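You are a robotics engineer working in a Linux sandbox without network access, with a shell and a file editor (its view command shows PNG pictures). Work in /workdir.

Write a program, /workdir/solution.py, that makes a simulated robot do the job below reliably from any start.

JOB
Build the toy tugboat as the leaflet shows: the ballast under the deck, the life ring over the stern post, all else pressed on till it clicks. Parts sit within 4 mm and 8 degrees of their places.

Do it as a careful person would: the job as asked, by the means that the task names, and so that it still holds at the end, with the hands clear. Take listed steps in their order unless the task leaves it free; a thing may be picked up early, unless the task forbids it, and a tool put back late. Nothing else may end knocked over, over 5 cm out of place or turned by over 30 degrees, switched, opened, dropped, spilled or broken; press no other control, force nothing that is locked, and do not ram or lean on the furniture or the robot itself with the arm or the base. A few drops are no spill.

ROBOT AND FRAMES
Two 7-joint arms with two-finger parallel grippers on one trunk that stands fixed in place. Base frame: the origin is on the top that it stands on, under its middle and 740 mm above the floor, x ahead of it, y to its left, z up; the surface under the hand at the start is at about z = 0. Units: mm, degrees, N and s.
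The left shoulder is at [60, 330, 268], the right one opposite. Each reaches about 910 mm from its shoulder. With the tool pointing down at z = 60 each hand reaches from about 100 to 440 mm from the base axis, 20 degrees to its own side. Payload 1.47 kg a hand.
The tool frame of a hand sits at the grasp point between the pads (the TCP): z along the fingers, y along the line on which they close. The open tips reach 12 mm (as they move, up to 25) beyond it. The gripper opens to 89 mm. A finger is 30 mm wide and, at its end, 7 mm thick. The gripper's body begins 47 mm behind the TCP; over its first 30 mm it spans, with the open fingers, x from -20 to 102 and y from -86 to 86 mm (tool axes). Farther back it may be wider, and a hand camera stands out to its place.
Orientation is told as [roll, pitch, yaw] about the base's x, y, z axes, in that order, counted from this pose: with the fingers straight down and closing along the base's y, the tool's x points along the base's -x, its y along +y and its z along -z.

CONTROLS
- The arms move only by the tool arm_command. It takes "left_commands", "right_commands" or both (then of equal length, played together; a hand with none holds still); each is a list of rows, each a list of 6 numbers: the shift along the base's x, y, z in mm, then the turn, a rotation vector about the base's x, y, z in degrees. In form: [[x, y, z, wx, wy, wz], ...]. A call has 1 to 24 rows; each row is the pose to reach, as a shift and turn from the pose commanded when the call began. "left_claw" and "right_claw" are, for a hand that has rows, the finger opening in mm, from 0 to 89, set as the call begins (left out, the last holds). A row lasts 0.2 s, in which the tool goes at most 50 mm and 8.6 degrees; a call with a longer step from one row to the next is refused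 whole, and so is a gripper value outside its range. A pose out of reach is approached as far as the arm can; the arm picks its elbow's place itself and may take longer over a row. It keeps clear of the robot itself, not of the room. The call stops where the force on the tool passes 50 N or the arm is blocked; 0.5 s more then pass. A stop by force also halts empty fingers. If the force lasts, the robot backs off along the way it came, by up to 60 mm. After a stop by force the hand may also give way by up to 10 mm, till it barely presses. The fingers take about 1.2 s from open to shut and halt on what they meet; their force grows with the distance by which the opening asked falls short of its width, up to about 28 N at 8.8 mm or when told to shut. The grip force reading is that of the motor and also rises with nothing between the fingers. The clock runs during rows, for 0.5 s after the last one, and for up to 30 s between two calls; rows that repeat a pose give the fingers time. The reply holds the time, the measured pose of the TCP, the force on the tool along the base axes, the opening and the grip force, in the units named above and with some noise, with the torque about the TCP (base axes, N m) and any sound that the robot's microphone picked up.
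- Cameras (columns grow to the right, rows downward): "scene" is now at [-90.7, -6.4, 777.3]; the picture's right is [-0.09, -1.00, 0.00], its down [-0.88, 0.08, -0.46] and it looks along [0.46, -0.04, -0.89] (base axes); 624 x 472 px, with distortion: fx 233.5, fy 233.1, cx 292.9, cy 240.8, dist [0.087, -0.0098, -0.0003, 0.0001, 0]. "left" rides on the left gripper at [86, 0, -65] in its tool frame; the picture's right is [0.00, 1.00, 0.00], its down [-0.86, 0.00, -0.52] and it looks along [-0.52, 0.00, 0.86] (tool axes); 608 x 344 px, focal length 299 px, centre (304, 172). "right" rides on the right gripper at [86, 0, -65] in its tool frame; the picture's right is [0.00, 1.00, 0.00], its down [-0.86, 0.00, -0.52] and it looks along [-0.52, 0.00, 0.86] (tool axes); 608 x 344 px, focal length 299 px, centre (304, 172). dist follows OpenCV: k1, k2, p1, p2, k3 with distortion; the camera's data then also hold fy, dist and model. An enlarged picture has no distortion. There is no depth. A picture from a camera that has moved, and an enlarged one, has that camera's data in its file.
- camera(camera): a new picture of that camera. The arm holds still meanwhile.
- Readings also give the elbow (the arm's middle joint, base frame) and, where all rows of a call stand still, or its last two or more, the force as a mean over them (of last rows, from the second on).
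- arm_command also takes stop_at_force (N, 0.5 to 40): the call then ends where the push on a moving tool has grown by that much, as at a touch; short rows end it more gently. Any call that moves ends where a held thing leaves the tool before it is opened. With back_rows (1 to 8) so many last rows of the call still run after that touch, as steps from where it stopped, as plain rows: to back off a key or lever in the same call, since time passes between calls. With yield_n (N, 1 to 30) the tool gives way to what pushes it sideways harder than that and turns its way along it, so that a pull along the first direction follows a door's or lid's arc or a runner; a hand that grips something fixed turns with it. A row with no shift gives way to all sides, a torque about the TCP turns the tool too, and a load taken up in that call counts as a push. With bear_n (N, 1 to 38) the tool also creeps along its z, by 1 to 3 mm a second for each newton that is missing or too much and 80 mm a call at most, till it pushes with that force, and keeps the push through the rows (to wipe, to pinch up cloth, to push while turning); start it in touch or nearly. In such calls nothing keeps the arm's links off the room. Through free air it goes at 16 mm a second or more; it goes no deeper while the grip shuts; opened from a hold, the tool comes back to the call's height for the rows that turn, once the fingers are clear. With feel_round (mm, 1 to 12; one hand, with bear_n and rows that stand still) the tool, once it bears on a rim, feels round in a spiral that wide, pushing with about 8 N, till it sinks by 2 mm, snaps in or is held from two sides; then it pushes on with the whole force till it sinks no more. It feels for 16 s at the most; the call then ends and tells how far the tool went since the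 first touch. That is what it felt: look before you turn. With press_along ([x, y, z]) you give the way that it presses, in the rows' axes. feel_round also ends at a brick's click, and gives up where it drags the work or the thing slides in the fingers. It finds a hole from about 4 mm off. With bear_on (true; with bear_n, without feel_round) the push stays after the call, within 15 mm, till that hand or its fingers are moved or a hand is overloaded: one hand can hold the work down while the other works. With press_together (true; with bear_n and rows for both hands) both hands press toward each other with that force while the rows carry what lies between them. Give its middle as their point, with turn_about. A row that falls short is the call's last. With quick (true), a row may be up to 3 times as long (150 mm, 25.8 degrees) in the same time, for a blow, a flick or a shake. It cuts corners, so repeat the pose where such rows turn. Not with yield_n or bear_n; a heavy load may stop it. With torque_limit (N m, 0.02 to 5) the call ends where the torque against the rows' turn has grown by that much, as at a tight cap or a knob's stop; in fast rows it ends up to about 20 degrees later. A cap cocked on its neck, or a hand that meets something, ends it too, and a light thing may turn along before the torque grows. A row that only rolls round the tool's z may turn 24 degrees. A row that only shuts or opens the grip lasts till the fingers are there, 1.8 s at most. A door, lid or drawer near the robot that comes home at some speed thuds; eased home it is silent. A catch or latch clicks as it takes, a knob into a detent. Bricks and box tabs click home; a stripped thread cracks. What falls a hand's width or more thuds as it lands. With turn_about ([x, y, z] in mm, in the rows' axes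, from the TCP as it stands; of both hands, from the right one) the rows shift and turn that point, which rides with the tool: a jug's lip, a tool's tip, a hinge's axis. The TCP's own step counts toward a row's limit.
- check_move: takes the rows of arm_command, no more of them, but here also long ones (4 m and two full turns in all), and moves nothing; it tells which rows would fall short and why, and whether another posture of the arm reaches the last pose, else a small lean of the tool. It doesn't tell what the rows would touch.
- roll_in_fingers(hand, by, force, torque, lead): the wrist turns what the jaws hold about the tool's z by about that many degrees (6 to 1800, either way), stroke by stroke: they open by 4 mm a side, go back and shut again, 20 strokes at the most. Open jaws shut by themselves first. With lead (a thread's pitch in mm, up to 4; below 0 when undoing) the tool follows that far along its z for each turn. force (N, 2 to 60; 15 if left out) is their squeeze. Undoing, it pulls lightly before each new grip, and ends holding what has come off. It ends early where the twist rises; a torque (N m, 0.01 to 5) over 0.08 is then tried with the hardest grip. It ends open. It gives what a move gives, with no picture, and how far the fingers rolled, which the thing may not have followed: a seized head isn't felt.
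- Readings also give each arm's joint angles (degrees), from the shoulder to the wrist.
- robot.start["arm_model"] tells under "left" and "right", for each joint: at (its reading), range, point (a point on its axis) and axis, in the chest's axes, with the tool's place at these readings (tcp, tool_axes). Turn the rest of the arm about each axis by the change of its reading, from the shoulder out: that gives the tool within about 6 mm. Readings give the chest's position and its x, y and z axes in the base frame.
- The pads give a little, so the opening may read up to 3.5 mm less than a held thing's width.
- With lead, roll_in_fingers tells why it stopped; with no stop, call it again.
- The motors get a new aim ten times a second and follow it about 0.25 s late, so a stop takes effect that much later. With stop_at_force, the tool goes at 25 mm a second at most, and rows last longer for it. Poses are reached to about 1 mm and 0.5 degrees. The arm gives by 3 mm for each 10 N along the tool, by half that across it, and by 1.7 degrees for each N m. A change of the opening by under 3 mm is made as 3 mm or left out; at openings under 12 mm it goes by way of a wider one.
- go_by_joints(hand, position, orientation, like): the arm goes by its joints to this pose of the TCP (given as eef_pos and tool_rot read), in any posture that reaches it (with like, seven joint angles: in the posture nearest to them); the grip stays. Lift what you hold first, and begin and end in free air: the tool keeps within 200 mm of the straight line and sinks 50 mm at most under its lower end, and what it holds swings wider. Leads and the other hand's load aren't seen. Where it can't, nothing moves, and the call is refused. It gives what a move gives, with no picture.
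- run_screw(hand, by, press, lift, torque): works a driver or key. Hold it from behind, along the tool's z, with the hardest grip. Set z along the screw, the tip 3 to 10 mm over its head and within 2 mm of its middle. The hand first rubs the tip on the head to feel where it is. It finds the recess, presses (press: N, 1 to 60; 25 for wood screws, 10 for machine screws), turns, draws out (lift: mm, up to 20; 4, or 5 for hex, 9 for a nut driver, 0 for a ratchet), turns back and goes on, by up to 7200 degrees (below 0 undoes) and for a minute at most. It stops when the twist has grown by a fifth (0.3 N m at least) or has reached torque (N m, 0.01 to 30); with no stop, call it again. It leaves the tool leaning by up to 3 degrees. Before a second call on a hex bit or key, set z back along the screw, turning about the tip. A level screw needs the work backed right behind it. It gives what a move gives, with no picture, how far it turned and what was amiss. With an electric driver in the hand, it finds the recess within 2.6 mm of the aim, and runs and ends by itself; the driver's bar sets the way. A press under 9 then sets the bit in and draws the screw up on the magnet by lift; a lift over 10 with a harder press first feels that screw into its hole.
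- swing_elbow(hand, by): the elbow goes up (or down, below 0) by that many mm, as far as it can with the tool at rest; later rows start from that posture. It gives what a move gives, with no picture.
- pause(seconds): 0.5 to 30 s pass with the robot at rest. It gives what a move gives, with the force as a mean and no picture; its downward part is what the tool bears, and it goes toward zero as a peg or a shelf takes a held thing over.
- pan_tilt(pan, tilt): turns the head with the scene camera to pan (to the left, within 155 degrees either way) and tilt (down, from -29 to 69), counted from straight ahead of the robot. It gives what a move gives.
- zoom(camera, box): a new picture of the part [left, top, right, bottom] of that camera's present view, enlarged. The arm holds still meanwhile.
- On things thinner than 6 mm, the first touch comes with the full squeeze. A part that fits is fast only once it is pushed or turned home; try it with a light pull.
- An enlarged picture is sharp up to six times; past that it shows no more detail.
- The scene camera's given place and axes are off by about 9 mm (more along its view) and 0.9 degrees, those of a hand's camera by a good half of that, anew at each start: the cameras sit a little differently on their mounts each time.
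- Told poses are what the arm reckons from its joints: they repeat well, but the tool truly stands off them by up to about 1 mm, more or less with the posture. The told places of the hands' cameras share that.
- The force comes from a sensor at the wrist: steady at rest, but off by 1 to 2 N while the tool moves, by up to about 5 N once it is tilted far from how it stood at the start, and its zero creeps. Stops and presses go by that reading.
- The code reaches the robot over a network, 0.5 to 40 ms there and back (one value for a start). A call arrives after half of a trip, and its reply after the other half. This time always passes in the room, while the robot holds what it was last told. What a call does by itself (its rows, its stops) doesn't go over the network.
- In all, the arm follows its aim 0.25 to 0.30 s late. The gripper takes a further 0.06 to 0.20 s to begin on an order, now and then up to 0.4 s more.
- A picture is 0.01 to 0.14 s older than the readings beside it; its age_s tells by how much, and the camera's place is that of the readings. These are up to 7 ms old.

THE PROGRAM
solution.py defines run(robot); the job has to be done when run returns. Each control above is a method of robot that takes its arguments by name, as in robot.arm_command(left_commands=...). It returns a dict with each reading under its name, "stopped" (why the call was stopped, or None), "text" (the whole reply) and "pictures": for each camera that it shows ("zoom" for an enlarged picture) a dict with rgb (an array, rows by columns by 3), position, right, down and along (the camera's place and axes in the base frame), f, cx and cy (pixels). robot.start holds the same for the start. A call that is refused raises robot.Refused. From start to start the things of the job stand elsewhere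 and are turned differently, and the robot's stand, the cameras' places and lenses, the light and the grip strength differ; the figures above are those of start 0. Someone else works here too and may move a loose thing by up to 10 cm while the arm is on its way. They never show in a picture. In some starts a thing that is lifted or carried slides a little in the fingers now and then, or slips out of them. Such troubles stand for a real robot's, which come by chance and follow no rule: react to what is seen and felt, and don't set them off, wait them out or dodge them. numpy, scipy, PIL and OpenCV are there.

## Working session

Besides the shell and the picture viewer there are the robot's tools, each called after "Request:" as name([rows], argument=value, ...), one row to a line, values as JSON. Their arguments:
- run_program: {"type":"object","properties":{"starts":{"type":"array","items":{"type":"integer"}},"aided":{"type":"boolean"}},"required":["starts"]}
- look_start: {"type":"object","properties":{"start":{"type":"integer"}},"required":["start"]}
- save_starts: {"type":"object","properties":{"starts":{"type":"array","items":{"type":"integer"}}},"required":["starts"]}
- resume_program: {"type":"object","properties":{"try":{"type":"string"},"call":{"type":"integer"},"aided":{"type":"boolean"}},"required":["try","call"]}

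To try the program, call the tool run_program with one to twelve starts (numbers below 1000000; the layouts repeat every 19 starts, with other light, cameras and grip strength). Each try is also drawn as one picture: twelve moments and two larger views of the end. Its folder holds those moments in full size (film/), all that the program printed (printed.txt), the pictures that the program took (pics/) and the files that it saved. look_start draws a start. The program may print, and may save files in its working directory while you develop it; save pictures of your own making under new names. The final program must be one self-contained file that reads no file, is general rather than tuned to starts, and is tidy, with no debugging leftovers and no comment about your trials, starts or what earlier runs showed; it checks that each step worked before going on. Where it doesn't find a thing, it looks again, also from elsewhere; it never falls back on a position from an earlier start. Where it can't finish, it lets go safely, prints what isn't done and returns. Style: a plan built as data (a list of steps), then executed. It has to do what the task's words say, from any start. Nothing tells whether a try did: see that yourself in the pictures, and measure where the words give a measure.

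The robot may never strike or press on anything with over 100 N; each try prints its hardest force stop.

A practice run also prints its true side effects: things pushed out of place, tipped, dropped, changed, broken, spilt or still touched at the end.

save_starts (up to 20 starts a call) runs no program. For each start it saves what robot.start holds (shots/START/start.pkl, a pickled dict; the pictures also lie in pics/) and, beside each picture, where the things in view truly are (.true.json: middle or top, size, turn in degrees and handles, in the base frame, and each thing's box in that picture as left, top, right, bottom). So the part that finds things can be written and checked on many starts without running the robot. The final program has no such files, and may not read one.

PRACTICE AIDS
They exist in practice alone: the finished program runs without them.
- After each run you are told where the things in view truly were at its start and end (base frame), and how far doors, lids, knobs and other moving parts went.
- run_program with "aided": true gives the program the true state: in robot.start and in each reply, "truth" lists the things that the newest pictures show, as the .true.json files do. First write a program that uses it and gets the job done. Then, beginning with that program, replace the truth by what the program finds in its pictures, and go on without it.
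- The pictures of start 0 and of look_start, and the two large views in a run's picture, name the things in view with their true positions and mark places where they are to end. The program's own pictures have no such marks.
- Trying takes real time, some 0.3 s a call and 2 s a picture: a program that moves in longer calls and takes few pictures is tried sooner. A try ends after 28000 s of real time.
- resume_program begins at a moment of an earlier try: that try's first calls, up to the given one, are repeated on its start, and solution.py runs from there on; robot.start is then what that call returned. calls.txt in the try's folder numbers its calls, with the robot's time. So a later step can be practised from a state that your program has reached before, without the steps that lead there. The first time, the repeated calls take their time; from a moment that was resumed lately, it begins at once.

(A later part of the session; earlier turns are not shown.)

```bash
cd /workdir && sed -n 352,420p src/60_job.py; cat src/38_arm.py src/40_hand.py
```

```text
                                          np.minimum(seating, 10) + barred(grasps, part.steepest))
        yield goals, prospects, np.inf
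        onward = (strains + prospects[:, None]).min(1, keepdims=True)
        if mount:
            yield seats, np.zeros(len(seats)), np.inf
            onward = np.minimum(onward, seating + 4)
        lying = [max((pose @ level(0, 0, 0, yaw) for yaw in part.same_at), key=lambda p: p[2, :3] @ place[2, :3])
                 for pose in part.lyings[::2] if 45 < lean_of(pose) < 135]
        if lying:
            yield *rated(lying, onward)[:2], np.inf

    def above(self, part, goal):
        """A part's pose over a goal, clear of the boat."""
        lowest = carry(goal, part.points)[:, 2].min()
        return raised(goal, max(self.table.top() + 6 - lowest, part.entry + 22))

    def choose_grasp(self, part, mount):
        """The hand and grasp that suit a part's place and its goal best, with the way there."""
        place, grasps, relief = self.table.places[part], grasps_of(part), self.table.relief(part)
        takes = place @ np.array([grasp.tool for grasp in grasps])
        costs = {hand: grasp_strains(hand.arm, grasps, place, relief) + [grasp.cost for grasp in grasps]
                 + 0.7 * self.is_parked(hand) for hand in self.hands}
        for hand, tried in self.tried[part]:
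            costs[hand] += [(distance(take, tried) < 25) * (1.5 + 3 * (angle_between(take, tried) < 20))
                            for take in takes]
        for goals, prospects, steepest in self.goal_sets(part, place, mount, relief):
            options = [(*option, hand) for hand in self.hands for option in transfers(
                hand.arm, grasps, costs[hand] + barred(grasps, steepest), goals, prospects, relief)]
            refused = []
            for cost, grasp, goal, hand in sorted(options, key=lambda option: option[0]):
                take, put = place @ grasp.tool, goal @ grasp.tool
                if cost > 27 or len(refused) > 15:
                    break
                if any(hand is other and angle_between(take, a) < 16 and distance(put, b) < 50
                       and angle_between(put, b) < 31 for other, a, b in refused):
                    continue
                self.make_way(hand)
                carried = self.outline(hand, grasp.width, carry(inverse(grasp.tool), part.points))
                way = self.find_way(hand, [(raised(take, 60), take, self.outline(hand, grasp.width)),
                                           (self.above(part, goal) @ grasp.tool, put, carried)], relief)
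                if way is not None:
                    return hand, grasp, way
                refused.append((hand, take, put))
        if part in self.hints:
            with suppress(Setback):
                self.drag(part)
        self.lose(part, f"no hand can take the {part.name} where it lies")

    def point_at(self, hand, crown, relief):
        """Brings the tips of the shut fingers 45 mm over a point. Gives the pose in which they touch it."""
        poses = hand.arm.poses_at(crown, (-14, -7, 0, 7, 14, 21, 28))
        twist, tilt = hand.arm.stances(poses)[:, 3:5].round().T
        tips = np.c_[np.sign(tilt) * (FINGER_WIDTH / 2 - 1), 0 * tilt, 0 * tilt + finger_reach(0)]
        poses[:, :3, 3] -= (poses[:, :3, :3] @ tips[..., None])[..., 0]
        costs = strain(hand.arm, raised(poses, 1), 0, relief) + np.abs(twist - hand.arm.stances(hand.pose)[3]) / 60
        hand.grip(0)
        self.visit(hand, raised(poses, 45), costs)
        return raised(hand.pose, -45)

    def drag(self, part):
        """Draws a part toward free ground under the finger tips."""
        place, relief = self.table.places[part], self.table.relief(part)
        points, pulls = carry(place, part.points), np.c_[circle(35, corners=12), np.zeros(12)]
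        swept = points + pulls[:, None, None] * np.array([0.3, 0.6, 1])[:, None, None]
        crowding = sum(np.maximum(relief.under(heights, swept) - swept[..., 2], 0).mean((1, 2))
                       for heights in (relief.exact, relief.spread, relief.wide))
        crown = np.r_[carry(place, part.middle)[:2], points[:, 2].max()]
        hand = self.hand_for(crown)
        crowding += np.abs(np.linalg.norm((crown + pulls - hand.arm.foot)[:, :2], axis=1) - 380) / 70


# ---------------------------------------------------------------- what an arm can reach

OUTWARD = np.diag([1.0, -1.0, -1.0])


def wrap(angles):
    return (np.asarray(angles) + 180.0) % 360.0 - 180.0


class Arm:
    """An arm's joints. A stance is a pose of its tool told round its foot: radius, bearing and height of
    the TCP, then twist (0: the camera outermost), tilt (above 0: the camera dips) and roll."""

    def __init__(self, start, side):
        model = start["arm_model"][side]
        chest, tool = frame(start["chest position"]), frame(model["tcp"])
        chest[:3, :3], tool[:3, :3] = np.transpose(start["chest axes"]), np.transpose(model["tool_axes"])
        self.at, self.limits = np.array(model["at"]), np.array(model["range"])
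        self.points, self.axes = carry(chest, model["point"]), unit(np.array(model["axis"]) @ chest[:3, :3].T)
        self.tool, self.foot = chest @ tool, self.points[0] * [1, 1, 0]

    def poses(self, stances):
        radius, bearing, height, twist, tilt, roll = np.moveaxis(np.asarray(stances, float), -1, 0)
        poses = np.tile(np.eye(4), np.shape(radius) + (1, 1))
        angles = np.stack([bearing + twist, tilt, roll], -1)
        poses[..., :3, :3] = Rotation.from_euler("ZYX", angles, degrees=True).as_matrix() @ OUTWARD
        poses[..., :3, 3] = self.foot + np.stack(
            [radius * np.cos(np.radians(bearing)), radius * np.sin(np.radians(bearing)), height], -1)
        return poses

    def poses_at(self, point, tilts):
        """The tool's poses at a point, with every twist and some tilts."""
        radius, bearing, height = self.stances(frame(point))[:3]
        return self.poses(grid([radius], [bearing], [height], range(-150, 151, 15), tilts, [0]))

    def stances(self, poses):
        x, y, height = np.moveaxis(poses[..., :3, 3] - self.foot, -1, 0)
        axes = np.moveaxis(poses[..., :3, :3] @ OUTWARD, (-2, -1), (0, 1))
        yaw, tilt, roll = np.degrees([np.arctan2(axes[1, 0], axes[0, 0]), -np.arcsin(np.clip(axes[2, 0], -1, 1)),
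                                      np.arctan2(axes[2, 1], axes[2, 2])])
        bearing = np.degrees(np.arctan2(y, x))
        return np.stack([np.hypot(x, y), bearing, height, wrap(yaw - bearing), tilt, roll], -1)

    def forward(self, joints):
        """The tool's poses, and the joints' points and axes, for rows of joint angles."""
        link, points, axes = np.tile(np.eye(4), (len(joints), 1, 1)), [], []
        for angle, point, axis in zip((joints - self.at).T, self.points, self.axes):
            points.append(link[:, :3, :3] @ point + link[:, :3, 3])
            axes.append(link[:, :3, :3] @ axis)
            step = np.tile(np.eye(4), (len(joints), 1, 1))
            step[:, :3, :3] = Rotation.from_rotvec(np.outer(angle, axis), degrees=True).as_matrix()
            step[:, :3, 3] = point - step[:, :3, :3] @ point
            link = link @ step
        return link @ self.tool, np.stack(points, 1), np.stack(axes, 1)

    def forearm(self, joints):
        """Points along the middle of the arm, from the elbow to the flange."""
        points = self.forward(joints)[1]
        return np.concatenate([np.linspace(points[:, k], points[:, k + 1], 6, axis=1) for k in (3, 5)], 1)

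    def solve(self, poses):
        """Joint angles with the elbow up for tool poses, and by how much they fall short."""
        radius, bearing, _, twist, _, _ = self.stances(poses).T
        way, out = self.axes[0, 2], np.clip((radius - 200) / 500, 0, 1)
        joints = np.c_[way * bearing, 85 * out - 20, 0 * out, 175 - 125 * out, 0 * out, 5 + 60 * out, -way * twist]
        for _ in range(30):
            tools, points, axes = self.forward(joints)
            turns = Rotation.from_matrix(poses[:, :3, :3] @ tools[:, :3, :3].transpose(0, 2, 1)).as_rotvec()
            errors = np.c_[poses[:, :3, 3] - tools[:, :3, 3], 300 * turns]
            rates = np.concatenate([np.cross(axes, tools[:, None, :3, 3] - points), 300 * axes], 2)
            rates *= np.array([1, 1, 0.5, 1, 1, 1, 1])[:, None]
            steps = rates @ np.linalg.solve(rates.transpose(0, 2, 1) @ rates + 400 * np.eye(6), errors[..., None])
            steps = np.degrees(steps[..., 0]) * [1, 1, 0.5, 1, 1, 1, 1]
            steps /= np.maximum(np.abs(steps).max(1, keepdims=True) / 20, 1)
            joints = np.clip(joints + steps, *self.limits.T)
        return joints, np.linalg.norm(errors, axis=1)

# ---------------------------------------------------------------- moving a hand

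class Setback(Exception):
    """Something didn't go as planned. The step is taken up anew."""


class Hand:
    """One arm with its gripper and camera."""

    def __init__(self, robot, readings, side):
        self.robot, self.readings, self.side = robot, readings, side
        self.arm, self.clicks = Arm(robot.start, side), 0
        self.mount, self.correction = CAMERA_MOUNT, np.eye(4)
        self.bias_shift, self.bias_turn = np.zeros(3), np.eye(3)
        self.wood = None    # the tint in which its camera shows the table
        self.aim = self.pose
        self.learn_mount([View(robot.start["pictures"][side], self)])

    def reading(self, name):
        return np.array(self.readings[f"{self.side}_{name}"], float)

    @property
    def gap(self):
        return float(self.reading("finger_gap"))

    @property
    def joints(self):
        return self.reading("joint angles")

    @property
    def swivel(self):
        """How far the upper arm is rolled out of the posture with the elbow up."""
        return abs(self.joints[2])

    @property
    def force(self):
        return self.reading("force")

    @property
    def pose(self):
        """The TCP, reckoned as the camera's place is."""
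        pose = np.eye(4)
        turn = Rotation.from_euler("xyz", self.reading("tool_rot"), degrees=True).as_matrix()
        pose[:3, :3] = self.bias_turn @ turn @ DOWN[:3, :3]
        pose[:3, 3] = self.reading("eef_pos") + self.bias_shift
        return pose

    def learn_mount(self, views):
        """Finds where on the tool the robot takes the camera to be. The last view is one from the present pose."""
        rows = np.vstack([0.3 * np.eye(3, 6, 3), *(np.c_[view.tool[:3, :3], np.eye(3)] for view in views)])
        offsets = np.concatenate([np.zeros(3), *(view.told[:3, 3] - view.tcp for view in views)])
        shift = np.linalg.lstsq(rows, offsets, rcond=None)[0][:3] - CAMERA_MOUNT[:3, 3]
        self.mount = shifted(CAMERA_MOUNT, shift) if np.linalg.norm(shift) > 2 else CAMERA_MOUNT
        self.learn_bias(views[-1], 1.0)
        self.aim = self.pose

    def learn_bias(self, view, weight):
        off = view.tool @ inverse(self.pose)
        self.bias_shift = self.bias_shift + weight * (view.tool - self.pose)[:3, 3]
        self.bias_turn = frame(turn=weight * turn_of(off))[:3, :3] @ self.bias_turn

    def call(self, control, **arguments):
        try:
            reply = getattr(self.robot, control)(**arguments)
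        except self.robot.Refused as refusal:
            raise Setback(f"the robot refused {control}: {refusal}") from refusal
        self.readings.update({key: value for key, value in reply.items() if key != "pictures"})
        heard = " ".join(line for line in reply["text"].splitlines() if line.startswith("heard"))
        self.clicks += heard.count("snap") - heard.count("pop")
        return reply

    def command(self, rows, claw=None, **options):
        options[f"{self.side}_commands"] = np.round(rows, 3).tolist()
        if claw is not None:
            options[f"{self.side}_claw"] = float(claw)
        reply = self.call("arm_command", **options)
        self.aim = self.aim_after(rows[-1])
        miss = self.row_to(self.pose)
        astray = reply["stopped"] or "bear_n" in options or np.linalg.norm(miss) > 2
        self.aim = self.aim_after(miss * (1 if astray else 0.3))
        return reply

    def aim_after(self, row):
        """Rows count from the pose last commanded, which the tool misses a little, anew each time."""
        return frame(self.aim[:3, 3] + row[:3], turn_of(frame(turn=row[3:]) @ self.aim))

    def row_to(self, goal):
        return np.r_[goal[:3, 3] - self.aim[:3, 3], turn_of(goal @ inverse(self.aim))]

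    def move(self, goal, pace=40.0, claw=None, **options):
        """Goes straight to a pose at `pace` mm a row. Gives the reply."""
        while True:
            row = self.row_to(goal)
            count = int(max(np.linalg.norm(row[:3]) / pace, np.linalg.norm(row[3:]) / 8.0)) + 1
            reply = self.command([row * (k + 1) / count for k in range(min(count, 24))], claw, **options)
            if count <= 24 or reply["stopped"] or np.linalg.norm(self.row_to(goal)) > np.linalg.norm(row) - 1:
                return reply

    def rows_through(self, poses):
        """The rows of one call that lead through poses; their turn may pass half a circle."""
        rows = np.array([self.row_to(pose) for pose in poses])
        for before, row in zip(rows, rows[1:]):
            if np.linalg.norm(row[3:] - before[3:]) > 180:
                row[3:] -= 360 * unit(row[3:])
        return rows

    def follow(self, path, claw=None):
        """Goes along finely spaced poses as fast as rows allow. Gives whether it got to the end."""
        while True:
            rows, chosen, last = self.rows_through(path), [], np.zeros(6)
            for k, row in enumerate(rows):
                ahead = rows[min(k + 1, len(rows) - 1)] - last
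                if k == len(rows) - 1 or np.linalg.norm(ahead[:3]) > 46 or np.linalg.norm(ahead[3:]) > 8.3:
                    chosen, last = chosen + [k], row
            chosen = chosen[:24]
            reply = self.command(rows[chosen], claw)
            if reply["stopped"] or distance(self.pose, path[chosen[-1]]) > 8:
                return False
            path = path[chosen[-1] + 1:]
            if not len(path):
                return True

    def can(self, poses):
        rows = np.round(self.rows_through(poses), 3).tolist()
        return "every row is in reach" in self.call("check_move", **{f"{self.side}_commands": rows})["text"]

    def bear(self, force, idle):
        """Pushes down with that force over the `idle` reading. Makes up for the arm's give, which shoves sideways."""
        felt, rows = self.force - idle, np.zeros((4, 6))
        outward = unit((self.pose[:3, 3] - self.arm.foot) * [1, 1, 0])
        rows[:, :3] = np.outer((0.5, 0.8, 1, 1), 0.15 * (felt * [1, 1, 0] - (force - felt[2]) * outward))
        if idle[2] + force <= 38:
            return self.command(rows, bear_n=float(max(idle[2] + force, 1)), press_along=[0, 0, -1])
        rows[:, 2] = np.multiply((0.5, 0.8, 1, 1), -0.25 * min(force - felt[2], 8))
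        return self.command(rows)

    def drag(self, shift, idle):
        """Goes sideways while pushing down lightly."""
        rows = np.outer(np.arange(1, 9) / 8, np.r_[shift, 0, 0, 0])
        self.command(rows, bear_n=float(max(idle[2] + 4, 1)), press_along=[0, 0, -1])

    def touch(self, goal, pace=0.75):
        """Creeps toward a pose. Gives whether the tool met something on the way."""
        return bool(self.move(goal, pace, stop_at_force=3)["stopped"])

    def stir(self, radius):
        """Circles three times while pushing down lightly."""
        steps = np.arange(1, 25)
        rows = np.zeros((len(steps), 6))
        rows[:, :2] = circle(radius, corners=8)[steps % 8] * np.minimum(np.minimum(steps, 24 - steps) / 4, 1)[:, None]
        rows[:, 2] = -np.minimum(0.4 * steps, 1 + 0.04 * steps)
        self.command(rows, stop_at_force=10)

    def go_by_joints(self, goal):
        """Goes through free air to a pose, in the posture with the elbow up."""
        angles = Rotation.from_matrix((goal @ DOWN)[:3, :3]).as_euler("xyz", degrees=True)
        self.call("go_by_joints", hand=self.side, position=goal[:3, 3].tolist(), orientation=angles.tolist(),
                  like=self.arm.solve(goal[None])[0][0].tolist())
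        self.aim = self.pose

    def lift_elbow(self):
        """Brings an elbow that has sagged sideways back up."""
        joints, _ = self.arm.solve(self.pose[None])
        sag = self.arm.forward(joints)[1][0, 3, 2] - self.reading("elbow")[2]
        if sag > 35 and self.swivel < 85:
            self.call("swing_elbow", hand=self.side, by=float(sag))

    def grip(self, opening):
        return self.command([np.zeros(6)], opening)

    def look(self, at=None, size=None):
        """A picture; with points `at`, enlarged so that they and `size` mm around them fill it."""
        if at is None:
            view = View(self.call("camera", camera=self.side)["pictures"][self.side], self)
        else:
            lens = self.robot.start["pictures"][self.side]
            whole = np.array(lens["rgb"].shape[1::-1], float)
            local = carry(inverse(self.pose @ self.mount @ self.correction), np.atleast_2d(at))
            depth = np.maximum(local[:, 2:], 40.0)
            pixels, rim = local[:, :2] / depth * lens["f"] + [lens["cx"], lens["cy"]], size / depth * lens["f"]
            low, high = np.clip((pixels - rim).min(0), 0, whole), np.clip((pixels + rim).max(0), 0, whole)
            extent = whole * np.clip(((high - low) / whole).max(), 0.2, 0.98)
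            corner = np.clip((low + high - extent) / 2, 0, whole - extent)
            reply = self.call("zoom", camera=self.side, box=np.r_[corner, corner + extent].round(2).tolist())
            view = View(reply["pictures"]["zoom"], self)
        self.learn_bias(view, 0.3)
        return view
```

```bash
cd /workdir && cat src/30_vision.py src/36_relief.py
```

```text
# ---------------------------------------------------------------- measuring in pictures

DOWN = np.diag([-1.0, 1.0, -1.0, 1.0])
CAMERA_MOUNT = np.array([[0, -0.856, -0.517, 86.2], [1, 0, 0, 0], [0, -0.517, 0.856, -64.0], [0, 0, 0, 1]])
FINGER_WIDTH = 30.0
FIXED = 1e-4    # the spread of a measure that a fit may not change


def finger_reach(gap):
    """How far the finger tips reach beyond the TCP; the fingers swing on links of 55 mm."""
    return np.sqrt(55.0 ** 2 - (gap / 2 - 9.0) ** 2) - 30.0


def finger_shapes(gap):
    """Both fingers in the tool's frame, a little larger than they are but for their pads."""
    tip = finger_reach(gap)
    return [Solid([(oblong(FINGER_WIDTH + 3, thick, 0.3, 0, side * (gap / 2 + 0.8 + thick / 2)), tip - back)
                   for thick, back in ((42, 75), (9, -1.5))]) for side in (-1, 1)]


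class View:
    """A hand camera's picture. The hand's `correction` leads from the place that the robot tells to the true one."""

    def __init__(self, picture, hand):
        self.hand, self.gap, self.tcp = hand, hand.gap, hand.reading("eef_pos")
        self.rgb = picture["rgb"]
        self.lab = cv2.cvtColor(self.rgb.astype(np.float32) / 255, cv2.COLOR_RGB2Lab)
        self.f, self.centre = picture["f"], np.array([picture["cx"], picture["cy"]]) - 0.5
        self.told = np.eye(4)
        self.told[:3, :3] = Rotation.from_matrix(
            np.c_[picture["right"], picture["down"], picture["along"]]).as_matrix()
        self.told[:3, 3] = picture["position"]

    @property
    def pose(self):
        return self.told @ self.hand.correction

    @property
    def tool(self):
        return self.told @ inverse(self.hand.mount)

    @property
    def fingers(self):
        return finger_shapes(self.gap), self.tool

    def project(self, points):
        local = carry(inverse(self.pose), points)
        return local[..., :2] / np.maximum(local[..., 2:], 1.0) * self.f + self.centre

    def rays(self, pixels):
        flat = (np.asarray(pixels, float) - self.centre) / self.f
        return np.concatenate([flat, np.ones_like(flat[..., :1])], -1)

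    def point_at(self, pixel, height):
        eye, ray = self.pose[:3, 3], self.pose[:3, :3] @ self.rays(pixel)
        return eye + ray * (height - eye[2]) / min(ray[2], -0.05)

    def inside(self, pixels, border=0):
        return ((pixels >= border) & (pixels <= np.array(self.rgb.shape[1::-1]) - 1 - border)).all(-1)

    def scale(self, pose):
        """Pixels to the millimetre at a thing."""
        return self.f / max(carry(inverse(self.pose), pose[:3, 3])[2], 60.0)

    def hidden(self, points, things, margin=0.3):
        hidden = np.zeros(len(points), bool)
        for shape, pose in things:
            back = inverse(pose)
            eye, local = carry(back, self.pose[:3, 3]), carry(back, points)
            covered = np.any([body.hides(eye, local, margin) for body in solids(shape)], 0)
            for body in shape:
                if isinstance(body, Rim) and body.floor is not None:
                    covered &= ~body.shows(eye, local)
            hidden |= covered
        return hidden

    def outline(self, shape, pose, others=(), step=1.5):
        """Points on a thing's visible edges, in its own frame, with their pixels and the edges' normals."""
        eye = carry(inverse(pose), self.pose[:3, 3])
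        lines = np.vstack([body.lines(eye) for body in shape])
        ends = np.cumsum(np.linalg.norm(lines[:, 1] - lines[:, 0], axis=1))
        marks = np.arange(step / 2, ends[-1], step)
        index = np.searchsorted(ends, marks)
        along = unit(lines[index, 1] - lines[index, 0])
        points = lines[index, 1] - along * (ends[index] - marks)[:, None]
        placed = carry(pose, points)
        pixels = self.project(placed)
        normals = unit(self.project(carry(pose, points + 0.1 * along)) - pixels)[:, ::-1] * [1, -1]
        keep = (self.inside(pixels, 4) & ~self.hidden(placed, [(shape, pose)], -0.25)
                & ~self.hidden(placed, [self.fingers, *others]))
        return points[keep], pixels[keep], normals[keep]

    def edges(self, pixels, normals, reach):
        """How far along each normal the likeliest edge lies, and how clear it is (0: none)."""
        steps = np.arange(-reach - 4, reach + 4.01, 0.5)
        profile = 0
        for side in (-1.5, 0, 1.5):
            samples = (pixels + side * normals[:, ::-1] * [1, -1])[:, None] + steps[:, None] * normals[:, None]
            profile = profile + cv2.remap(self.lab, samples.astype(np.float32), None, cv2.INTER_CUBIC,
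                                          borderMode=cv2.BORDER_REPLICATE) / 3
        slope = 2 * np.linalg.norm(gaussian_filter1d(profile, 1.8, axis=1, order=1), axis=2)
        peaks = ((slope >= np.roll(slope, 1, 1)) & (slope > np.roll(slope, -1, 1))
                 & (np.abs(steps) <= reach) & (slope > 0.9))
        merit = peaks * np.sqrt(slope) * np.exp(-0.5 * (steps / (0.6 * reach)) ** 2)
        rows, best = np.arange(len(pixels)), np.clip(merit.argmax(1), 1, len(steps) - 2)
        before, at, after = (slope[rows, best + k] for k in (-1, 0, 1))
        offsets = steps[best] + 0.25 * (before - after) / np.minimum(before - 2 * at + after, -1e-6)
        clear = (merit.max(1) > 0) * np.minimum(at / 5, 1)
        return np.where(clear > 0, offsets, 0), clear

    def match(self, shape, pose, others, reach):
        """Model points with the planes of sight (camera axes) in which the picture shows their edges.

        Up to two points in five are left out where the picture is too bright to show an edge."""
        points, pixels, normals = self.outline(shape, pose, others)
        if not len(points):
            return points, points, np.zeros(0)
        offsets, weights = self.edges(pixels, normals, max(1.5, reach * self.scale(pose)))
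        found = pixels + offsets[:, None] * normals
        planes = unit(np.cross(self.rays(found), self.rays(found + normals[:, ::-1] * [1, -1])))
        columns, rows = pixels.round().astype(int).T
        dazzled = np.flatnonzero((weights == 0) & (self.lab[rows, columns, 0] > 97))[:int(0.4 * len(points))]
        return [np.delete(values, dazzled, axis=0) for values in (points, planes, weights)]

    def align(self, shape, pose, others, reach):
        """The shift of up to `reach` mm, in pixels, that lays the most of an outline on edges, and its score."""
        _, pixels, normals = self.outline(shape, pose, others, step=2.0)
        if len(pixels) < 10:
            return np.zeros(2), 0.0
        shrink = min(1.0, 1.4 / self.scale(pose))
        small = cv2.GaussianBlur(cv2.resize(self.lab, None, fx=shrink, fy=shrink, interpolation=cv2.INTER_AREA),
                                 (0, 0), 0.8) * np.float32([0.6, 1, 1])
        span = int(reach * self.scale(pose) * shrink) + 1
        slopes = [np.pad(np.gradient(small, axis=axis), ((span, span + 1), (span, span + 1), (0, 0)))
                  for axis in (1, 0)]
        score = np.zeros((2 * span + 1, 2 * span + 1))
        for (u, v), (nu, nv) in zip(np.round((pixels + 0.5) * shrink - 0.5).astype(int), normals):
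            gu, gv = (slope[v:v + 2 * span + 1, u:u + 2 * span + 1] for slope in slopes)
            across = np.linalg.norm(gu * nu + gv * nv, axis=2) - np.linalg.norm(gu * nv - gv * nu, axis=2)
            score += np.tanh(across / 3)
        v, u = np.unravel_index(score.argmax(), score.shape)
        return (np.array([u, v]) - span) / shrink, score.max() / len(pixels)

    def slide(self, pose, shift, normal=(0, 0, 1)):
        """The pose moved within a plane so that it shifts by so many pixels."""
        eye = self.pose[:3, 3]
        ray = self.pose[:3, :3] @ self.rays(self.project(pose[:3, 3]) + shift)
        return shifted(pose, eye + ray * ((pose[:3, 3] - eye) @ normal) / (ray @ normal) - pose[:3, 3])


def motion_rows(planes, points, basis):
    """How the distances of points from planes grow as the points shift and turn in a basis."""
    axes = basis[:3, :3]
    return np.c_[planes @ axes, np.cross(points - basis[:3, 3], planes) @ axes * np.pi / 180]


def fit(views, shape, pose, spread, others=(), basis=None, prior=None, reaches=(2.5, 1.5, 1.0, 0.6), camera=None):
    """Fits a thing's edges to pictures. Gives its pose and the share of its outline that lies on edges.

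    `spread` tells how far it may be off `prior` along and about the axes of `basis`; with `camera`, the
    same for the camera on its hand, which is then corrected as well."""
    prior = pose if prior is None else prior
    basis = prior if basis is None else basis
    hand = views[0].hand
    stiffness = 1 / np.r_[spread, camera or np.full(6, FIXED)] ** 2
    share = 0.0
    for reach in np.maximum(reaches, 1.0 / max(view.scale(pose) for view in views)):
        matches = [view.match(shape, pose, others, reach) for view in views]
        if sum(len(points) for points, _, _ in matches) < 12:
            return pose, 0.0
        for _ in range(4):
            moved = pose @ inverse(prior) @ basis
            rows, errors = [], []
            for view, (points, planes, _) in zip(views, matches):
                eye, placed = view.pose, carry(pose, points)
                planes = planes @ eye[:3, :3].T
                rows.append(np.c_[motion_rows(planes, placed, moved), -motion_rows(planes, placed, eye)])
                errors.append(((placed - eye[:3, 3]) * planes).sum(1))
            rows, errors = np.vstack(rows), np.concatenate(errors)
            clear = np.concatenate([weights for _, _, weights in matches])
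            weights = clear / (1 + (3 * errors / reach) ** 2) / 0.3 ** 2
            off = inverse(basis) @ moved
            drift = np.r_[off[:3, 3], turn_of(off), np.zeros(6)]
            if camera:
                drift[6:] = np.r_[hand.correction[:3, 3], turn_of(hand.correction)]
            step = -np.linalg.solve(rows.T * weights @ rows + np.diag(stiffness),
                                    rows.T * weights @ errors + stiffness * drift)
            pose = moved @ frame(step[:3], step[3:6]) @ inverse(moved) @ pose
            if camera:
                hand.correction = hand.correction @ frame(step[6:9], step[9:])
        share = np.mean((clear > 0) & (np.abs(errors) < 0.8 * reach))
    return pose, share


def best_of(fits):
    return max(fits, key=lambda found: found[1])


def likeliest(views, thing, fits, others):
    """Of fits that show a thing from different sides, the one that explains the most edges."""
    return max(fits, key=lambda found: (found[1] - 0.6) * sum(len(view.outline(thing.shape, found[0], others)[0])
                                                              for view in views))


def pivoted(thing, pose, turn):
    """A thing's pose after a turn about its middle."""
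    middle = carry(pose, thing.middle)
    return frame(middle, turn) @ shifted(pose, -middle)


def flattened(thing, pose, floor):
    """The pose at rest on the floor that comes nearest to a pose."""
    middle = carry(pose, thing.middle)
    lying = min((lying @ level(0, 0, 0, yaw) for lying in thing.lyings for yaw in thing.same_at),
                key=lambda lying: angle_between(lying, pose))
    return level(*middle[:2], floor(middle), turn_of(pose @ inverse(lying))[2]) @ lying


def fit_on_floor(views, thing, pose, others):
    spins = lean_of(pose) > 1 or thing.same_at is not ANY_WAY
    return fit(views, thing.shape, pose, [5, 5, FIXED, FIXED, FIXED, 5 if spins else FIXED], others,
               frame(carry(pose, thing.middle)), reaches=(4, 2.5, 1.5, 1.0, 0.6))


def measure(view, thing, pose, others, reach=8.0):
    """A thing's pose when it has slid or turned a little on what it rests on, and the share that fits."""
    return fit_on_floor([view], thing, view.slide(pose, view.align(thing.shape, pose, others, reach)[0]), others)


def measure_widely(view, thing, pose, others, reach=20.0, span=15):
    """The same for a thing that may be farther off, and turned by up to `span`."""
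    found = measure(view, thing, pose, others)
    if found[1] > 0.8:
        return found
    return best_of([found, *(measure(view, thing, pivoted(thing, pose, (0, 0, yaw)), others, reach)
                             for yaw in range(-span, span + 1, 5))])


def measure_freely(views, thing, guess, others, floor):
    """A thing's pose however it leans, from pictures taken on several sides, and the share that fits."""
    def aligned(pose, reach):
        middle, total, normal, moment = carry(pose, thing.middle), 0, 1e-3 * np.eye(3), 0
        for view in views:
            shift, score = view.align(thing.shape, pose, others, reach)
            ray = unit(view.pose[:3, :3] @ view.rays(view.project(middle) + shift))
            across = max(score, 0) * (np.eye(3) - np.outer(ray, ray))
            total, normal, moment = total + score, normal + across, moment + across @ (view.pose[:3, 3] - middle)
        return shifted(pose, np.linalg.solve(normal, moment)), total

    def best(poses, reach, count):
        return [pose for pose, _ in sorted((aligned(pose, reach) for pose in poses), key=lambda a: -a[1])[:count]]

    shift = carry(guess, thing.middle)
    guesses = best([guess, *(shifted(lying, shift - carry(lying, thing.middle)) for lying in thing.lyings)], 20, 6)
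    for step in (16, 8):
        turns = [(0, 0, 0), (0, 0, -step / 2), (0, 0, step / 2), *np.c_[circle(step, corners=6), np.zeros(6)]]
        guesses = [best([pivoted(thing, guess, turn) for turn in turns], step / 2, 1)[0] for guess in guesses]
    fits = [fit(views, thing.shape, guess, [5, 5, 5, 10, 10, 10], others, frame(carry(guess, thing.middle)),
                reaches=(5, 4, 2.5, 1.5, 1.0, 0.6)) for guess in guesses]
    free = likeliest(views, thing, fits, others)
    flat = fit_on_floor(views, thing, flattened(thing, free[0], floor), others)
    alike = np.linalg.norm(carry(flat[0], thing.points) - carry(free[0], thing.points), axis=1).max() < 2.2
    return (flat[0], max(flat[1], free[1])) if alike or flat[1] > free[1] - 0.05 else free


def trace(view, thing, pose):
    """Where a thing's outline lies best on edges, within a hand's width of a pose and turned a little from it."""
    poses = [pivoted(thing, pose, (0, 0, yaw)) for yaw in ((0,) if thing.same_at is ANY_WAY else range(-48, 49, 6))]
    pose, (shift, _) = max(((pose, view.align(thing.shape, pose, (), 110)) for pose in poses), key=lambda a: a[1][1])
    return view.slide(pose, shift)


def measure_slip(view, thing, pose, others):
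    """A held part's pose and the share that fits. It may have slid down, or moved any way between the pads."""
    def best_fit(guesses, spread, axes):
        guesses = sorted(guesses, key=lambda guess: -view.align(thing.shape, guess, others, 0.5)[1])
        return best_of(fit([view], thing.shape, guess, spread, others, shifted(axes, carry(guess, thing.middle)))
                       for guess in (pose, *guesses[:3]))

    spin = 3 if thing is BALLAST else FIXED
    slid = best_fit([raised(pose, slip) for slip in range(-14, 15)], [FIXED, FIXED, 2, FIXED, FIXED, spin], np.eye(4))
    if slid[1] > 0.88:
        return slid
    axes = frame(turn=turn_of(view.tool))
    pads = shifted(axes, view.tool[:3, 3] + (finger_reach(view.gap) - 8) * axes[:3, 2])
    moved = best_fit([pads @ frame((x, 0, z), (0, pivot, 0)) @ inverse(pads) @ pose
                      for x, z, pivot in grid((-3, 0, 3), range(-9, 10, 3), (-16, -8, 0, 8, 16))],
                     [1, 0.1, 2, FIXED, 4, spin], axes)
    return moved if moved[1] > slid[1] + 0.08 else slid


def gaze(view, pose, others):
    """The yaw at which the sailor's two dark eyes look, or None if the picture doesn't show both."""
    radius, height = EYES_AT
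    eye = view.pose[:3, 3] - pose[:3, 3]
    yaws = np.degrees(np.arctan2(eye[1], eye[0])) + np.arange(-70, 71)
    band = grid(np.radians(yaws), height + np.arange(-1.5, 1.1, 0.25))
    points = pose[:3, 3] + np.c_[radius * np.cos(band[:, 0]), radius * np.sin(band[:, 0]), band[:, 1]]
    light = cv2.remap(view.lab[..., 0], view.project(points).astype(np.float32)[None], None, cv2.INTER_LINEAR)
    light = gaussian_filter1d(light.reshape(len(yaws), -1), 2, axis=0)
    dark = (1 - light / (median_filter(light, (41, 1), mode="reflect") + 1)).max(1)
    dark[view.hidden(points, [view.fingers, *others]).reshape(len(yaws), -1).any(1)] = 0
    both = np.minimum(dark[:-EYES_APART], dark[EYES_APART:])
    if both.max() < 0.3:
        return None
    side = 1 if both.argmax() < len(both) / 2 else -1
    nearer = np.abs(yaws - yaws[both.argmax() + EYES_APART * (side > 0)]) <= 14
    return np.average(yaws, weights=nearer * (dark > 0.6 * dark[nearer].max())) - side * EYES_APART / 2

# ---------------------------------------------------------------- what stands in the way

TALLEST = 280.0    # the height taken for whatever no picture has shown to be free
MAP_CORNER, MAP_CELLS, CELL = np.array([-210.0, -840.0]), (760, 1120), 1.5


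def carve(sights):
    """How high unknown things may stand: space is free where a camera saw through it to the ground."""
    step, levels = 8, np.arange(10.0, TALLEST, 20.0)
    axes = [corner + CELL * step * (np.arange(cells // step) + 0.5) for corner, cells in zip(MAP_CORNER, MAP_CELLS)]
    points = grid(*axes, levels)
    taken = np.ones(len(points), bool)
    for sight in sights:
        clear = morph(sight.ground, cv2.MORPH_CLOSE, 28 * sight.scale)
        pixels = sight.view.project(points)
        seen = np.flatnonzero(sight.view.inside(pixels))
        columns, rows = pixels[seen].round().astype(int).T
        taken[seen[clear[rows, columns]]] = False
    heights = 20.0 * np.cumprod(taken.reshape(len(axes[0]), len(axes[1]), -1), axis=2).sum(2)
    return np.kron(heights, np.ones((step, step))).astype(np.float32)


class Relief:
    """Heights over the table: as they are, and spread sideways by 10 and by 30 mm."""

    def __init__(self, unknown, things):
        self.exact = unknown.copy()
        for thing, pose in things:
            for body in thing.shape:
                if isinstance(body, Solid) or body.floor is not None:
                    self.paint(body, carry(pose, body.points))
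        self.spread = cv2.dilate(self.exact, cv2.getStructuringElement(cv2.MORPH_ELLIPSE, (15, 15)))
        self.wide = cv2.dilate(self.spread, cv2.getStructuringElement(cv2.MORPH_ELLIPSE, (27, 27)))

    def paint(self, body, points):
        cells = (points[:, :2] - MAP_CORNER) / CELL
        low = np.clip(cells.min(0).astype(int), 0, MAP_CELLS)
        high = np.clip(cells.max(0).astype(int) + 1, 0, MAP_CELLS)
        window = self.exact[low[0]:high[0], low[1]:high[1]]
        planes = ConvexHull(cells).equations
        middles = grid(*(np.arange(a, b) + 0.5 for a, b in zip(low, high)))
        covered = (middles @ planes[:, :2].T + planes[:, 2] <= 0).all(1).reshape(window.shape)
        top = points[:, 2].max()
        if isinstance(body, Solid):
            window[covered] = np.maximum(window[covered], top)
        else:
            window[covered & (window <= top + 0.5)] = body.floor

    @staticmethod
    def under(heights, points):
        cells = np.clip(((points[..., :2] - MAP_CORNER) / CELL).astype(int), 0, np.array(MAP_CELLS) - 1)
        return heights[cells[..., 0], cells[..., 1]]

    def headroom(self, heights, points):
        """By how much each set of points stays above the heights."""
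        return (points[..., 2] - self.under(heights, points)).min(-1)
```

```bash
cd /workdir && cat src/34_colours.py src/50_table.py; cat dev/off.py dev/pic.py dev/sub.py; cat build.sh
```

```text
# ---------------------------------------------------------------- telling things by their colour

# A tone is log(red / green), log(blue / green) and log(brightness), counted from the table's wood nearby.
TONES = {
    "wood": (0, 0, 0), "mint": (-0.32, 0.12, 0), "pale": (-0.12, 0.2, 0),
    "red": (1.0, 0.2, -0.5), "orange": (0.38, -0.52, -0.3), "yellow": (-0.03, -0.65, -0.1),
    "green": (-0.7, -0.2, -0.35), "blue": (-0.62, 0.57, -0.1), "navy": (-0.45, 0.71, -1.0),
    "white": (-0.16, 0.29, 0.4), "grey": (-0.2, 0.34, -0.35), "black": (-0.26, 0.22, -1.1),
}
TO_TONES = np.float32([[1, 0, 1 / 3], [-1, -1, 1 / 3], [0, 1, 1 / 3]])


def logs_of(view):
    return np.log(cv2.GaussianBlur(view.rgb.astype(np.float32), (0, 0), 0.8) + 4)


def wood_tint(views):
    """The tint in which a camera shows the wood: most of the table before the robot is wood or mint."""
    spots, tints = grid(range(0, 400, 8), range(-400, 400, 8), (0,)), []
    for view in views:
        pixels = view.project(spots)
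        columns, rows = pixels[view.inside(pixels)].round().astype(int).T
        tints.append(logs_of(view)[rows, columns] @ TO_TONES[:, :2])
    seen, guesses = KDTree(np.vstack(tints)), grid(np.arange(-0.2, 0.55, 0.01), np.arange(-0.65, 0.05, 0.01))
    counts = sum(seen.query_ball_point(guesses + TONES[name][:2], 0.04, return_length=True)
                 for name in ("wood", "mint"))
    return guesses[counts.argmax()]


def colour_masks(view):
    """For each tone, the pixels of a whole picture that come nearest to it."""
    logs, wood = logs_of(view), view.hand.wood
    tones, clipped = logs @ TO_TONES, logs > np.log(250)

    def likeness(tint, width):
        return np.exp(-0.5 * (((tones[..., :2] - np.float32(tint)) / width) ** 2).sum(2))

    for width in (0.04, 0.03):
        weights = likeness(wood, width) * ~clipped.any(2) + 1e-12
        mean = (weights[..., None] * tones[..., :2]).sum((0, 1)) / weights.sum()
        wood = np.clip(mean, view.hand.wood - 0.04, view.hand.wood + 0.04)
    lit = sum(likeness(wood + TONES[name][:2], 0.05) for name in ("wood", "mint")) + 1e-12
    light = np.average(tones[..., 2], weights=lit)
    light += cv2.GaussianBlur(lit * (tones[..., 2] - light), (0, 0), 20) / (cv2.GaussianBlur(lit, (0, 0), 20) + 0.01)

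    def misfit(tone):
        """A channel that is clipped may be up to a quarter brighter, as suits the tone."""
        colour = np.float32([wood[0] + tone[0], 0, wood[1] + tone[1]])
        rest = logs - colour
        rest += clipped * np.minimum(rest.max(2, keepdims=True) - rest, 0.22)
        red, blue, brightness = np.moveaxis(rest @ TO_TONES, -1, 0)
        return red ** 2 + blue ** 2 + (0.3 * (brightness + colour.mean() - light - tone[2])) ** 2

    nearest = np.argmin([misfit(tone) for tone in TONES.values()], 0)
    return {name: nearest == k for k, name in enumerate(TONES)}


def morph(mask, operation, radius):
    size = 2 * max(1, round(radius)) + 1
    disc = cv2.getStructuringElement(cv2.MORPH_ELLIPSE, (size, size))
    return cv2.morphologyEx(mask.astype(np.uint8), operation, disc) > 0


def patches(mask, least):
    """The outlines of a mask's patches that cover at least so many pixels."""
    outlines, _ = cv2.findContours(mask.astype(np.uint8), cv2.RETR_EXTERNAL, cv2.CHAIN_APPROX_SIMPLE)
    return [outline for outline in map(cv2.convexHull, outlines) if cv2.contourArea(outline) >= least]


def centre_of(outline):
    moments = cv2.moments(outline)
    return np.array([moments["m10"], moments["m01"]]) / max(moments["m00"], 1e-6)


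class Sight:
    """A whole picture sorted by colour. Its ground is the table with the trays and the hull."""

    def __init__(self, view):
        self.view, self.masks = view, colour_masks(view)
        ground = morph(self.masks["wood"] | self.masks["mint"] | self.masks["red"], cv2.MORPH_CLOSE, 2)
        _, labels, stats, _ = cv2.connectedComponentsWithStats(ground.astype(np.uint8))
        self.ground = ground & (stats[labels, cv2.CC_STAT_AREA] > ground.size / 10)
        self.scale = view.f / view.pose[2, 3]

    def filled(self, outlines):
        mask = np.zeros(self.ground.shape, np.uint8)
        for outline in outlines:
            cv2.fillConvexPoly(mask, outline, 1)
        return mask > 0

    def mask_of(self, thing):
        mask = np.any([self.masks[tone] for tone in thing.tones], 0)
        if thing is DECK:
            trays = self.filled(patches(self.mask_of(TRAY), 6000 * self.scale ** 2))
            return morph(mask & trays, cv2.MORPH_OPEN, 6 * self.scale)
        if len(thing.tones) > 1:
            mask = morph(mask, cv2.MORPH_CLOSE, 7 * self.scale)
        return morph(mask, cv2.MORPH_OPEN, 1)

    def bears_out(self, thing, pose):
        """Whether a thing's colours show where that pose would put it."""
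        cover = self.filled([cv2.convexHull(self.view.project(carry(pose, thing.points)).round().astype(np.int32))])
        return sum(self.masks[tone][cover].sum() for tone in thing.tones) > 0.25 * cover.sum()

    def sightings(self, thing, floor):
        """Poses in which a thing would cover a patch of its colour on the ground, with scores; the best first."""
        view, mask, found = self.view, self.mask_of(thing), []
        for patch in patches(mask, 0.3 * np.prod(np.ptp(thing.points, axis=0)[1:]) * self.scale ** 2):
            inner = self.filled([patch])
            around = morph(inner, cv2.MORPH_DILATE, 2 + 7 * self.scale) & ~morph(inner, cv2.MORPH_DILATE, 2)
            trust = min(1.0, self.ground[around].mean() + 0.2) * min(1.0, mask[inner].mean() + thing.motley)
            if trust < 0.6:
                continue
            patch = cv2.convexHull((patch.reshape(-1, 1, 2) + circle(1, corners=8)).reshape(-1, 2).astype(np.float32))
            centre = centre_of(patch)
            place = view.point_at(centre, thing.height / 2)
            for lying in thing.lyings:
                pose = shifted(lying, (*place[:2], floor(place)))
                cover = cv2.convexHull(view.project(carry(pose, thing.points)).astype(np.float32))
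                shift = centre - centre_of(cover)
                common, _ = cv2.intersectConvexConvex(cover + shift.astype(np.float32), patch)
                overlap = common / (cv2.contourArea(cover) + cv2.contourArea(patch) - common)
                score = trust * overlap * (1.0 if lean_of(pose) < 1 else 0.9)
                if score > 0.5:
                    found.append((score, view.slide(pose, shift)))
        return sorted(found, key=lambda sighting: -sighting[0])

# ---------------------------------------------------------------- what is known of the table

class Table:
    """Where the trays, the hull and the loose parts are, and which parts are on the boat."""

    def __init__(self):
        self.unknown = np.full(MAP_CELLS, TALLEST, np.float32)
        self.trays, self.places, self.mounted = [], {}, []
        self.faced = set()    # the round parts of which it is known where their front is

    def seat(self, part):
        return self.places[HULL] @ frame(part.seat)

    def seats(self, part):
        return [self.seat(part) @ level(0, 0, 0, yaw) for yaw in (ONE_WAY if part in self.faced else part.same_at)]

    def is_seated(self, part):
        place = self.places[part]
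        return any(distance(place, seat) < 3.5 and angle_between(place, seat) < 8 for seat in self.seats(part))

    def add_to_boat(self, part):
        self.places.pop(part, None)
        self.mounted.append(part)

    def missing(self):
        return [part for part in PARTS if part not in self.mounted]

    def model(self, thing):
        """A thing as it looks now: the hull is one with all that has clicked onto it."""
        if thing is not HULL:
            return thing
        bodies = [body.moved(np.array(part.seat)) for part in self.mounted if part.clicks
                  for body in part.shape if body.points[:, 2].max() > 0]
        return replace(HULL, shape=HULL.shape + bodies)

    def boat(self):
        if HULL not in self.places:
            return []
        return [(HULL, self.places[HULL])] + [(part, self.seat(part)) for part in self.mounted]

    def things(self, but=None):
        loose = [(thing, pose) for thing, pose in self.places.items() if thing is not HULL]
        return [(thing, pose) for thing, pose in self.boat() + loose if thing is not but]

    def around(self, thing):
        """The shapes that may hide a thing."""
        return [(other.shape, pose) for other, pose in self.things(thing)
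                if not (thing is HULL and other in self.mounted and other.clicks)]

    def relief(self, but=None):
        return Relief(self.unknown, [(TRAY, pose) for pose in self.trays] + self.things(but))

    def top(self):
        """The height over which a hand passes the boat and all loose parts, wherever they stand."""
        return 12 + max([HULL.height] + [part.seat[2] + part.height for part in self.mounted])

    def floors(self, thing):
        """A function that tells how high a thing rests at a place."""
        if thing in (HULL, TRAY):
            return lambda place: 0.0
        relief = Relief(0 * self.unknown, [(TRAY, pose) for pose in self.trays] + self.boat())
        spots = grid(range(-8, 9, 4), range(-8, 9, 4))
        return lambda place: float(np.median(relief.under(relief.exact, place[:2] + spots)))

    def sightings(self, sights, things, least=0.8):
        """The clear sightings of some things as (score, pose, view, thing); the best first."""
        found = []
        for thing in things:
            floor = self.floors(thing)
            found += [(score, pose, sight.view, thing) for sight in sights
                      for score, pose in sight.sightings(thing, floor) if score > least]
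        return sorted(found, key=lambda sighting: -sighting[0])

    def leads(self, sights, part, hint):
        """Poses in which a lost part may lie: where its colour shows, and where its outline does near a hint."""
        leads = [pose for _, pose, _, _ in self.sightings(sights, [part], 0.5)
                 if not any(self.is_near(other, carry(pose, part.middle), 12) for other in PARTS)]
        if hint is not None and len(sights) == 1:
            flat = level(*hint[:2, 3], self.floors(part)(hint[:3, 3]), yaw_of(hint))
            leads.insert(0 if part is DECK else len(leads), trace(sights[0].view, part, flat))
        return leads

    def notice(self, sights, but=None):
        """Takes note of whatever shows clearly in the pictures and isn't known to be there."""
        self.notice_trays(sights)
        settled = [but]
        for things, least in (([HULL], 0.65 if self.mounted else 0.8), (self.missing(), 0.8)):
            for _, pose, view, thing in self.sightings(sights, [thing for thing in things if thing is not but], least):
                middle = carry(pose, thing.middle)
                if thing in settled or any(other is not HULL and self.is_near(other, middle, 20) for other in settled):
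                    continue
                settled.append(thing)
                if not self.is_near(thing, middle, 15):
                    self.places[thing] = self.headed(view, thing, pose) if len(thing.same_at) == 1 else pose
                    self.faced.discard(thing)

    def notice_trays(self, sights):
        seen = []
        for _, pose, view, _ in self.sightings(sights, [TRAY]):
            if all(distance(pose, other) > 150 for other in seen):
                seen.append(measure(view, TRAY, pose, ())[0])
        self.trays = seen + [old for old in self.trays if all(distance(old, new) > 150 for new in seen)]

    def is_near(self, thing, point, within):
        return thing in self.places and np.linalg.norm(carry(self.places[thing], thing.middle) - point) < within

    def headed(self, view, thing, pose):
        """The pose of hull or deck, whichever end is the bow."""
        fits = [measure_widely(view, self.model(thing), pose @ level(0, 0, 0, yaw), ()) for yaw in TWO_WAYS]
        return best_of(fits)[0]

    def spots(self, part, near, feet):
        """A few free places on the table where a part can be put down and taken anew."""
        relief, places = self.relief(part), grid(range(100, 640, 20), range(-560, 570, 20))
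        radius = np.abs(part.points[:, :2]).max() + 10
        around = places[:, None] + np.vstack([circle(radius), circle(radius / 2)])
        reach = np.linalg.norm(places[:, None] - np.array(feet)[:, :2], axis=2)
        hull = self.places.get(HULL, frame(near))
        costs = (np.linalg.norm(places - near[:2], axis=1) + np.linalg.norm(places - hull[:2, 3], axis=1)
                 + 6 * np.maximum(260 - reach.min(1), 0) + 2 * np.maximum(reach.max(1) - 560, 0)
                 + relief.under(relief.wide, places[:, None] + circle(90)).mean(1) * 3)
        chosen = []
        for place in places[np.argsort(costs)][relief.under(relief.wide, around).max(1)[np.argsort(costs)] == 0]:
            if len(chosen) < 6 and all(np.linalg.norm(place - other) > 70 for other in chosen):
                chosen.append(place)
        return chosen
import pickle,time,glob,sys
exec(''.join(open(f).read() for f in sorted(glob.glob('/workdir/src/[1-6]*.py'))))
exec(open('/workdir/dev/dbg.py').read())
class FH:
    def __init__(s,side,mount,gap=89): s.side,s.correction,s.gap=side,mount,gap; s.mount=CAMERA_MOUNT; s.wood=np.float32([.18,-.32])
    def reading(s,n): return np.zeros(3)
def mkview(e,hand=None):
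    h=hand or FH(e['side'],e['mount'].copy()); h.gap=e['gap']; T=e['told']
    return View(dict(rgb=e['rgb'],f=e['f'],cx=e['centre'][0]+.5,cy=e['centre'][1]+.5,right=T[:3,0],down=T[:3,1],along=T[:3,2],position=T[:3,3]),h)
def load(run):
    L=[]; f=open(f'/workdir/runs/{run}/log.pkl','rb')
    while True:
        try: x=pickle.load(f)
        except EOFError: break
        L+=x if isinstance(x,list) else [x]
    for e in L:
        if 'rgb' in e and e['rgb'].ndim<3: e['rgb']=cv2.imdecode(e['rgb'],1)
    return L
def tposes(T):
    P={}
    for n,m in NAMES.items():
        if m in T:
            t=T[m]; P[n]=level(*t['centre'][:2],0 if n=='hull' else 4.3,t['yaw'])
            if n=='hull': P[n]=P[n]@frame((-2,0,0))
            if n=='deck': P[n]=P[n]@frame((1,0,0))
    return P
exec(open('/workdir/dev/d2.py').read().split("if __name__")[0]); import json
def pview(run,name,hand,gap=89):
    j=json.load(open(f'/workdir/runs/{run}/pics/{name}.json')); j['rgb']=cv2.imread(f'/workdir/runs/{run}/pics/{name}.png')[:,:,::-1].copy(); hand.gap=gap
    return View(j,hand)
def pcal(run,names,side,hull):
    h=FH(side,np.eye(4)); V=[pview(run,n,h) for n in names]
    pose,share=fit(V,HULL.shape,hull,[8,8,FIXED,FIXED,FIXED,5],reaches=(16,12,8,5,3,2,1.2,.8,.6),camera=[4,4,8,.6,.6,.6])
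    print('cal',show(pose),share,show6(h.correction)); return h
def sub(f,a,b,n=1):
    f=f if '/' in f else [g for g in __import__('glob').glob('/workdir/src/'+f+'*')][0]
    s=open(f).read(); assert s.count(a)>=1,(f,a); assert n==0 or s.count(a)==1,('many',f,a); open(f,'w').write(s.replace(a,b))
#!/bin/sh
# usage: build.sh [dev [drops shifts]]
cd /workdir
python3 - <<'PY'
import glob
open('solution.py','w').write('\n\n\n'.join(open(f).read().strip('\n') for f in sorted(glob.glob('src/[1-6]*.py')))+'\n')
PY
if [ "$1" = dev ]; then cat dev/dbg.py dev/hooks.py >> solution.py; fi
if [ -n "$2" ]; then echo "NDROP,NSHIFT=$2,$3" >> solution.py; cat dev/faults.py >> solution.py; fi
python3 -c "import solution" && rm -rf __pycache__
```

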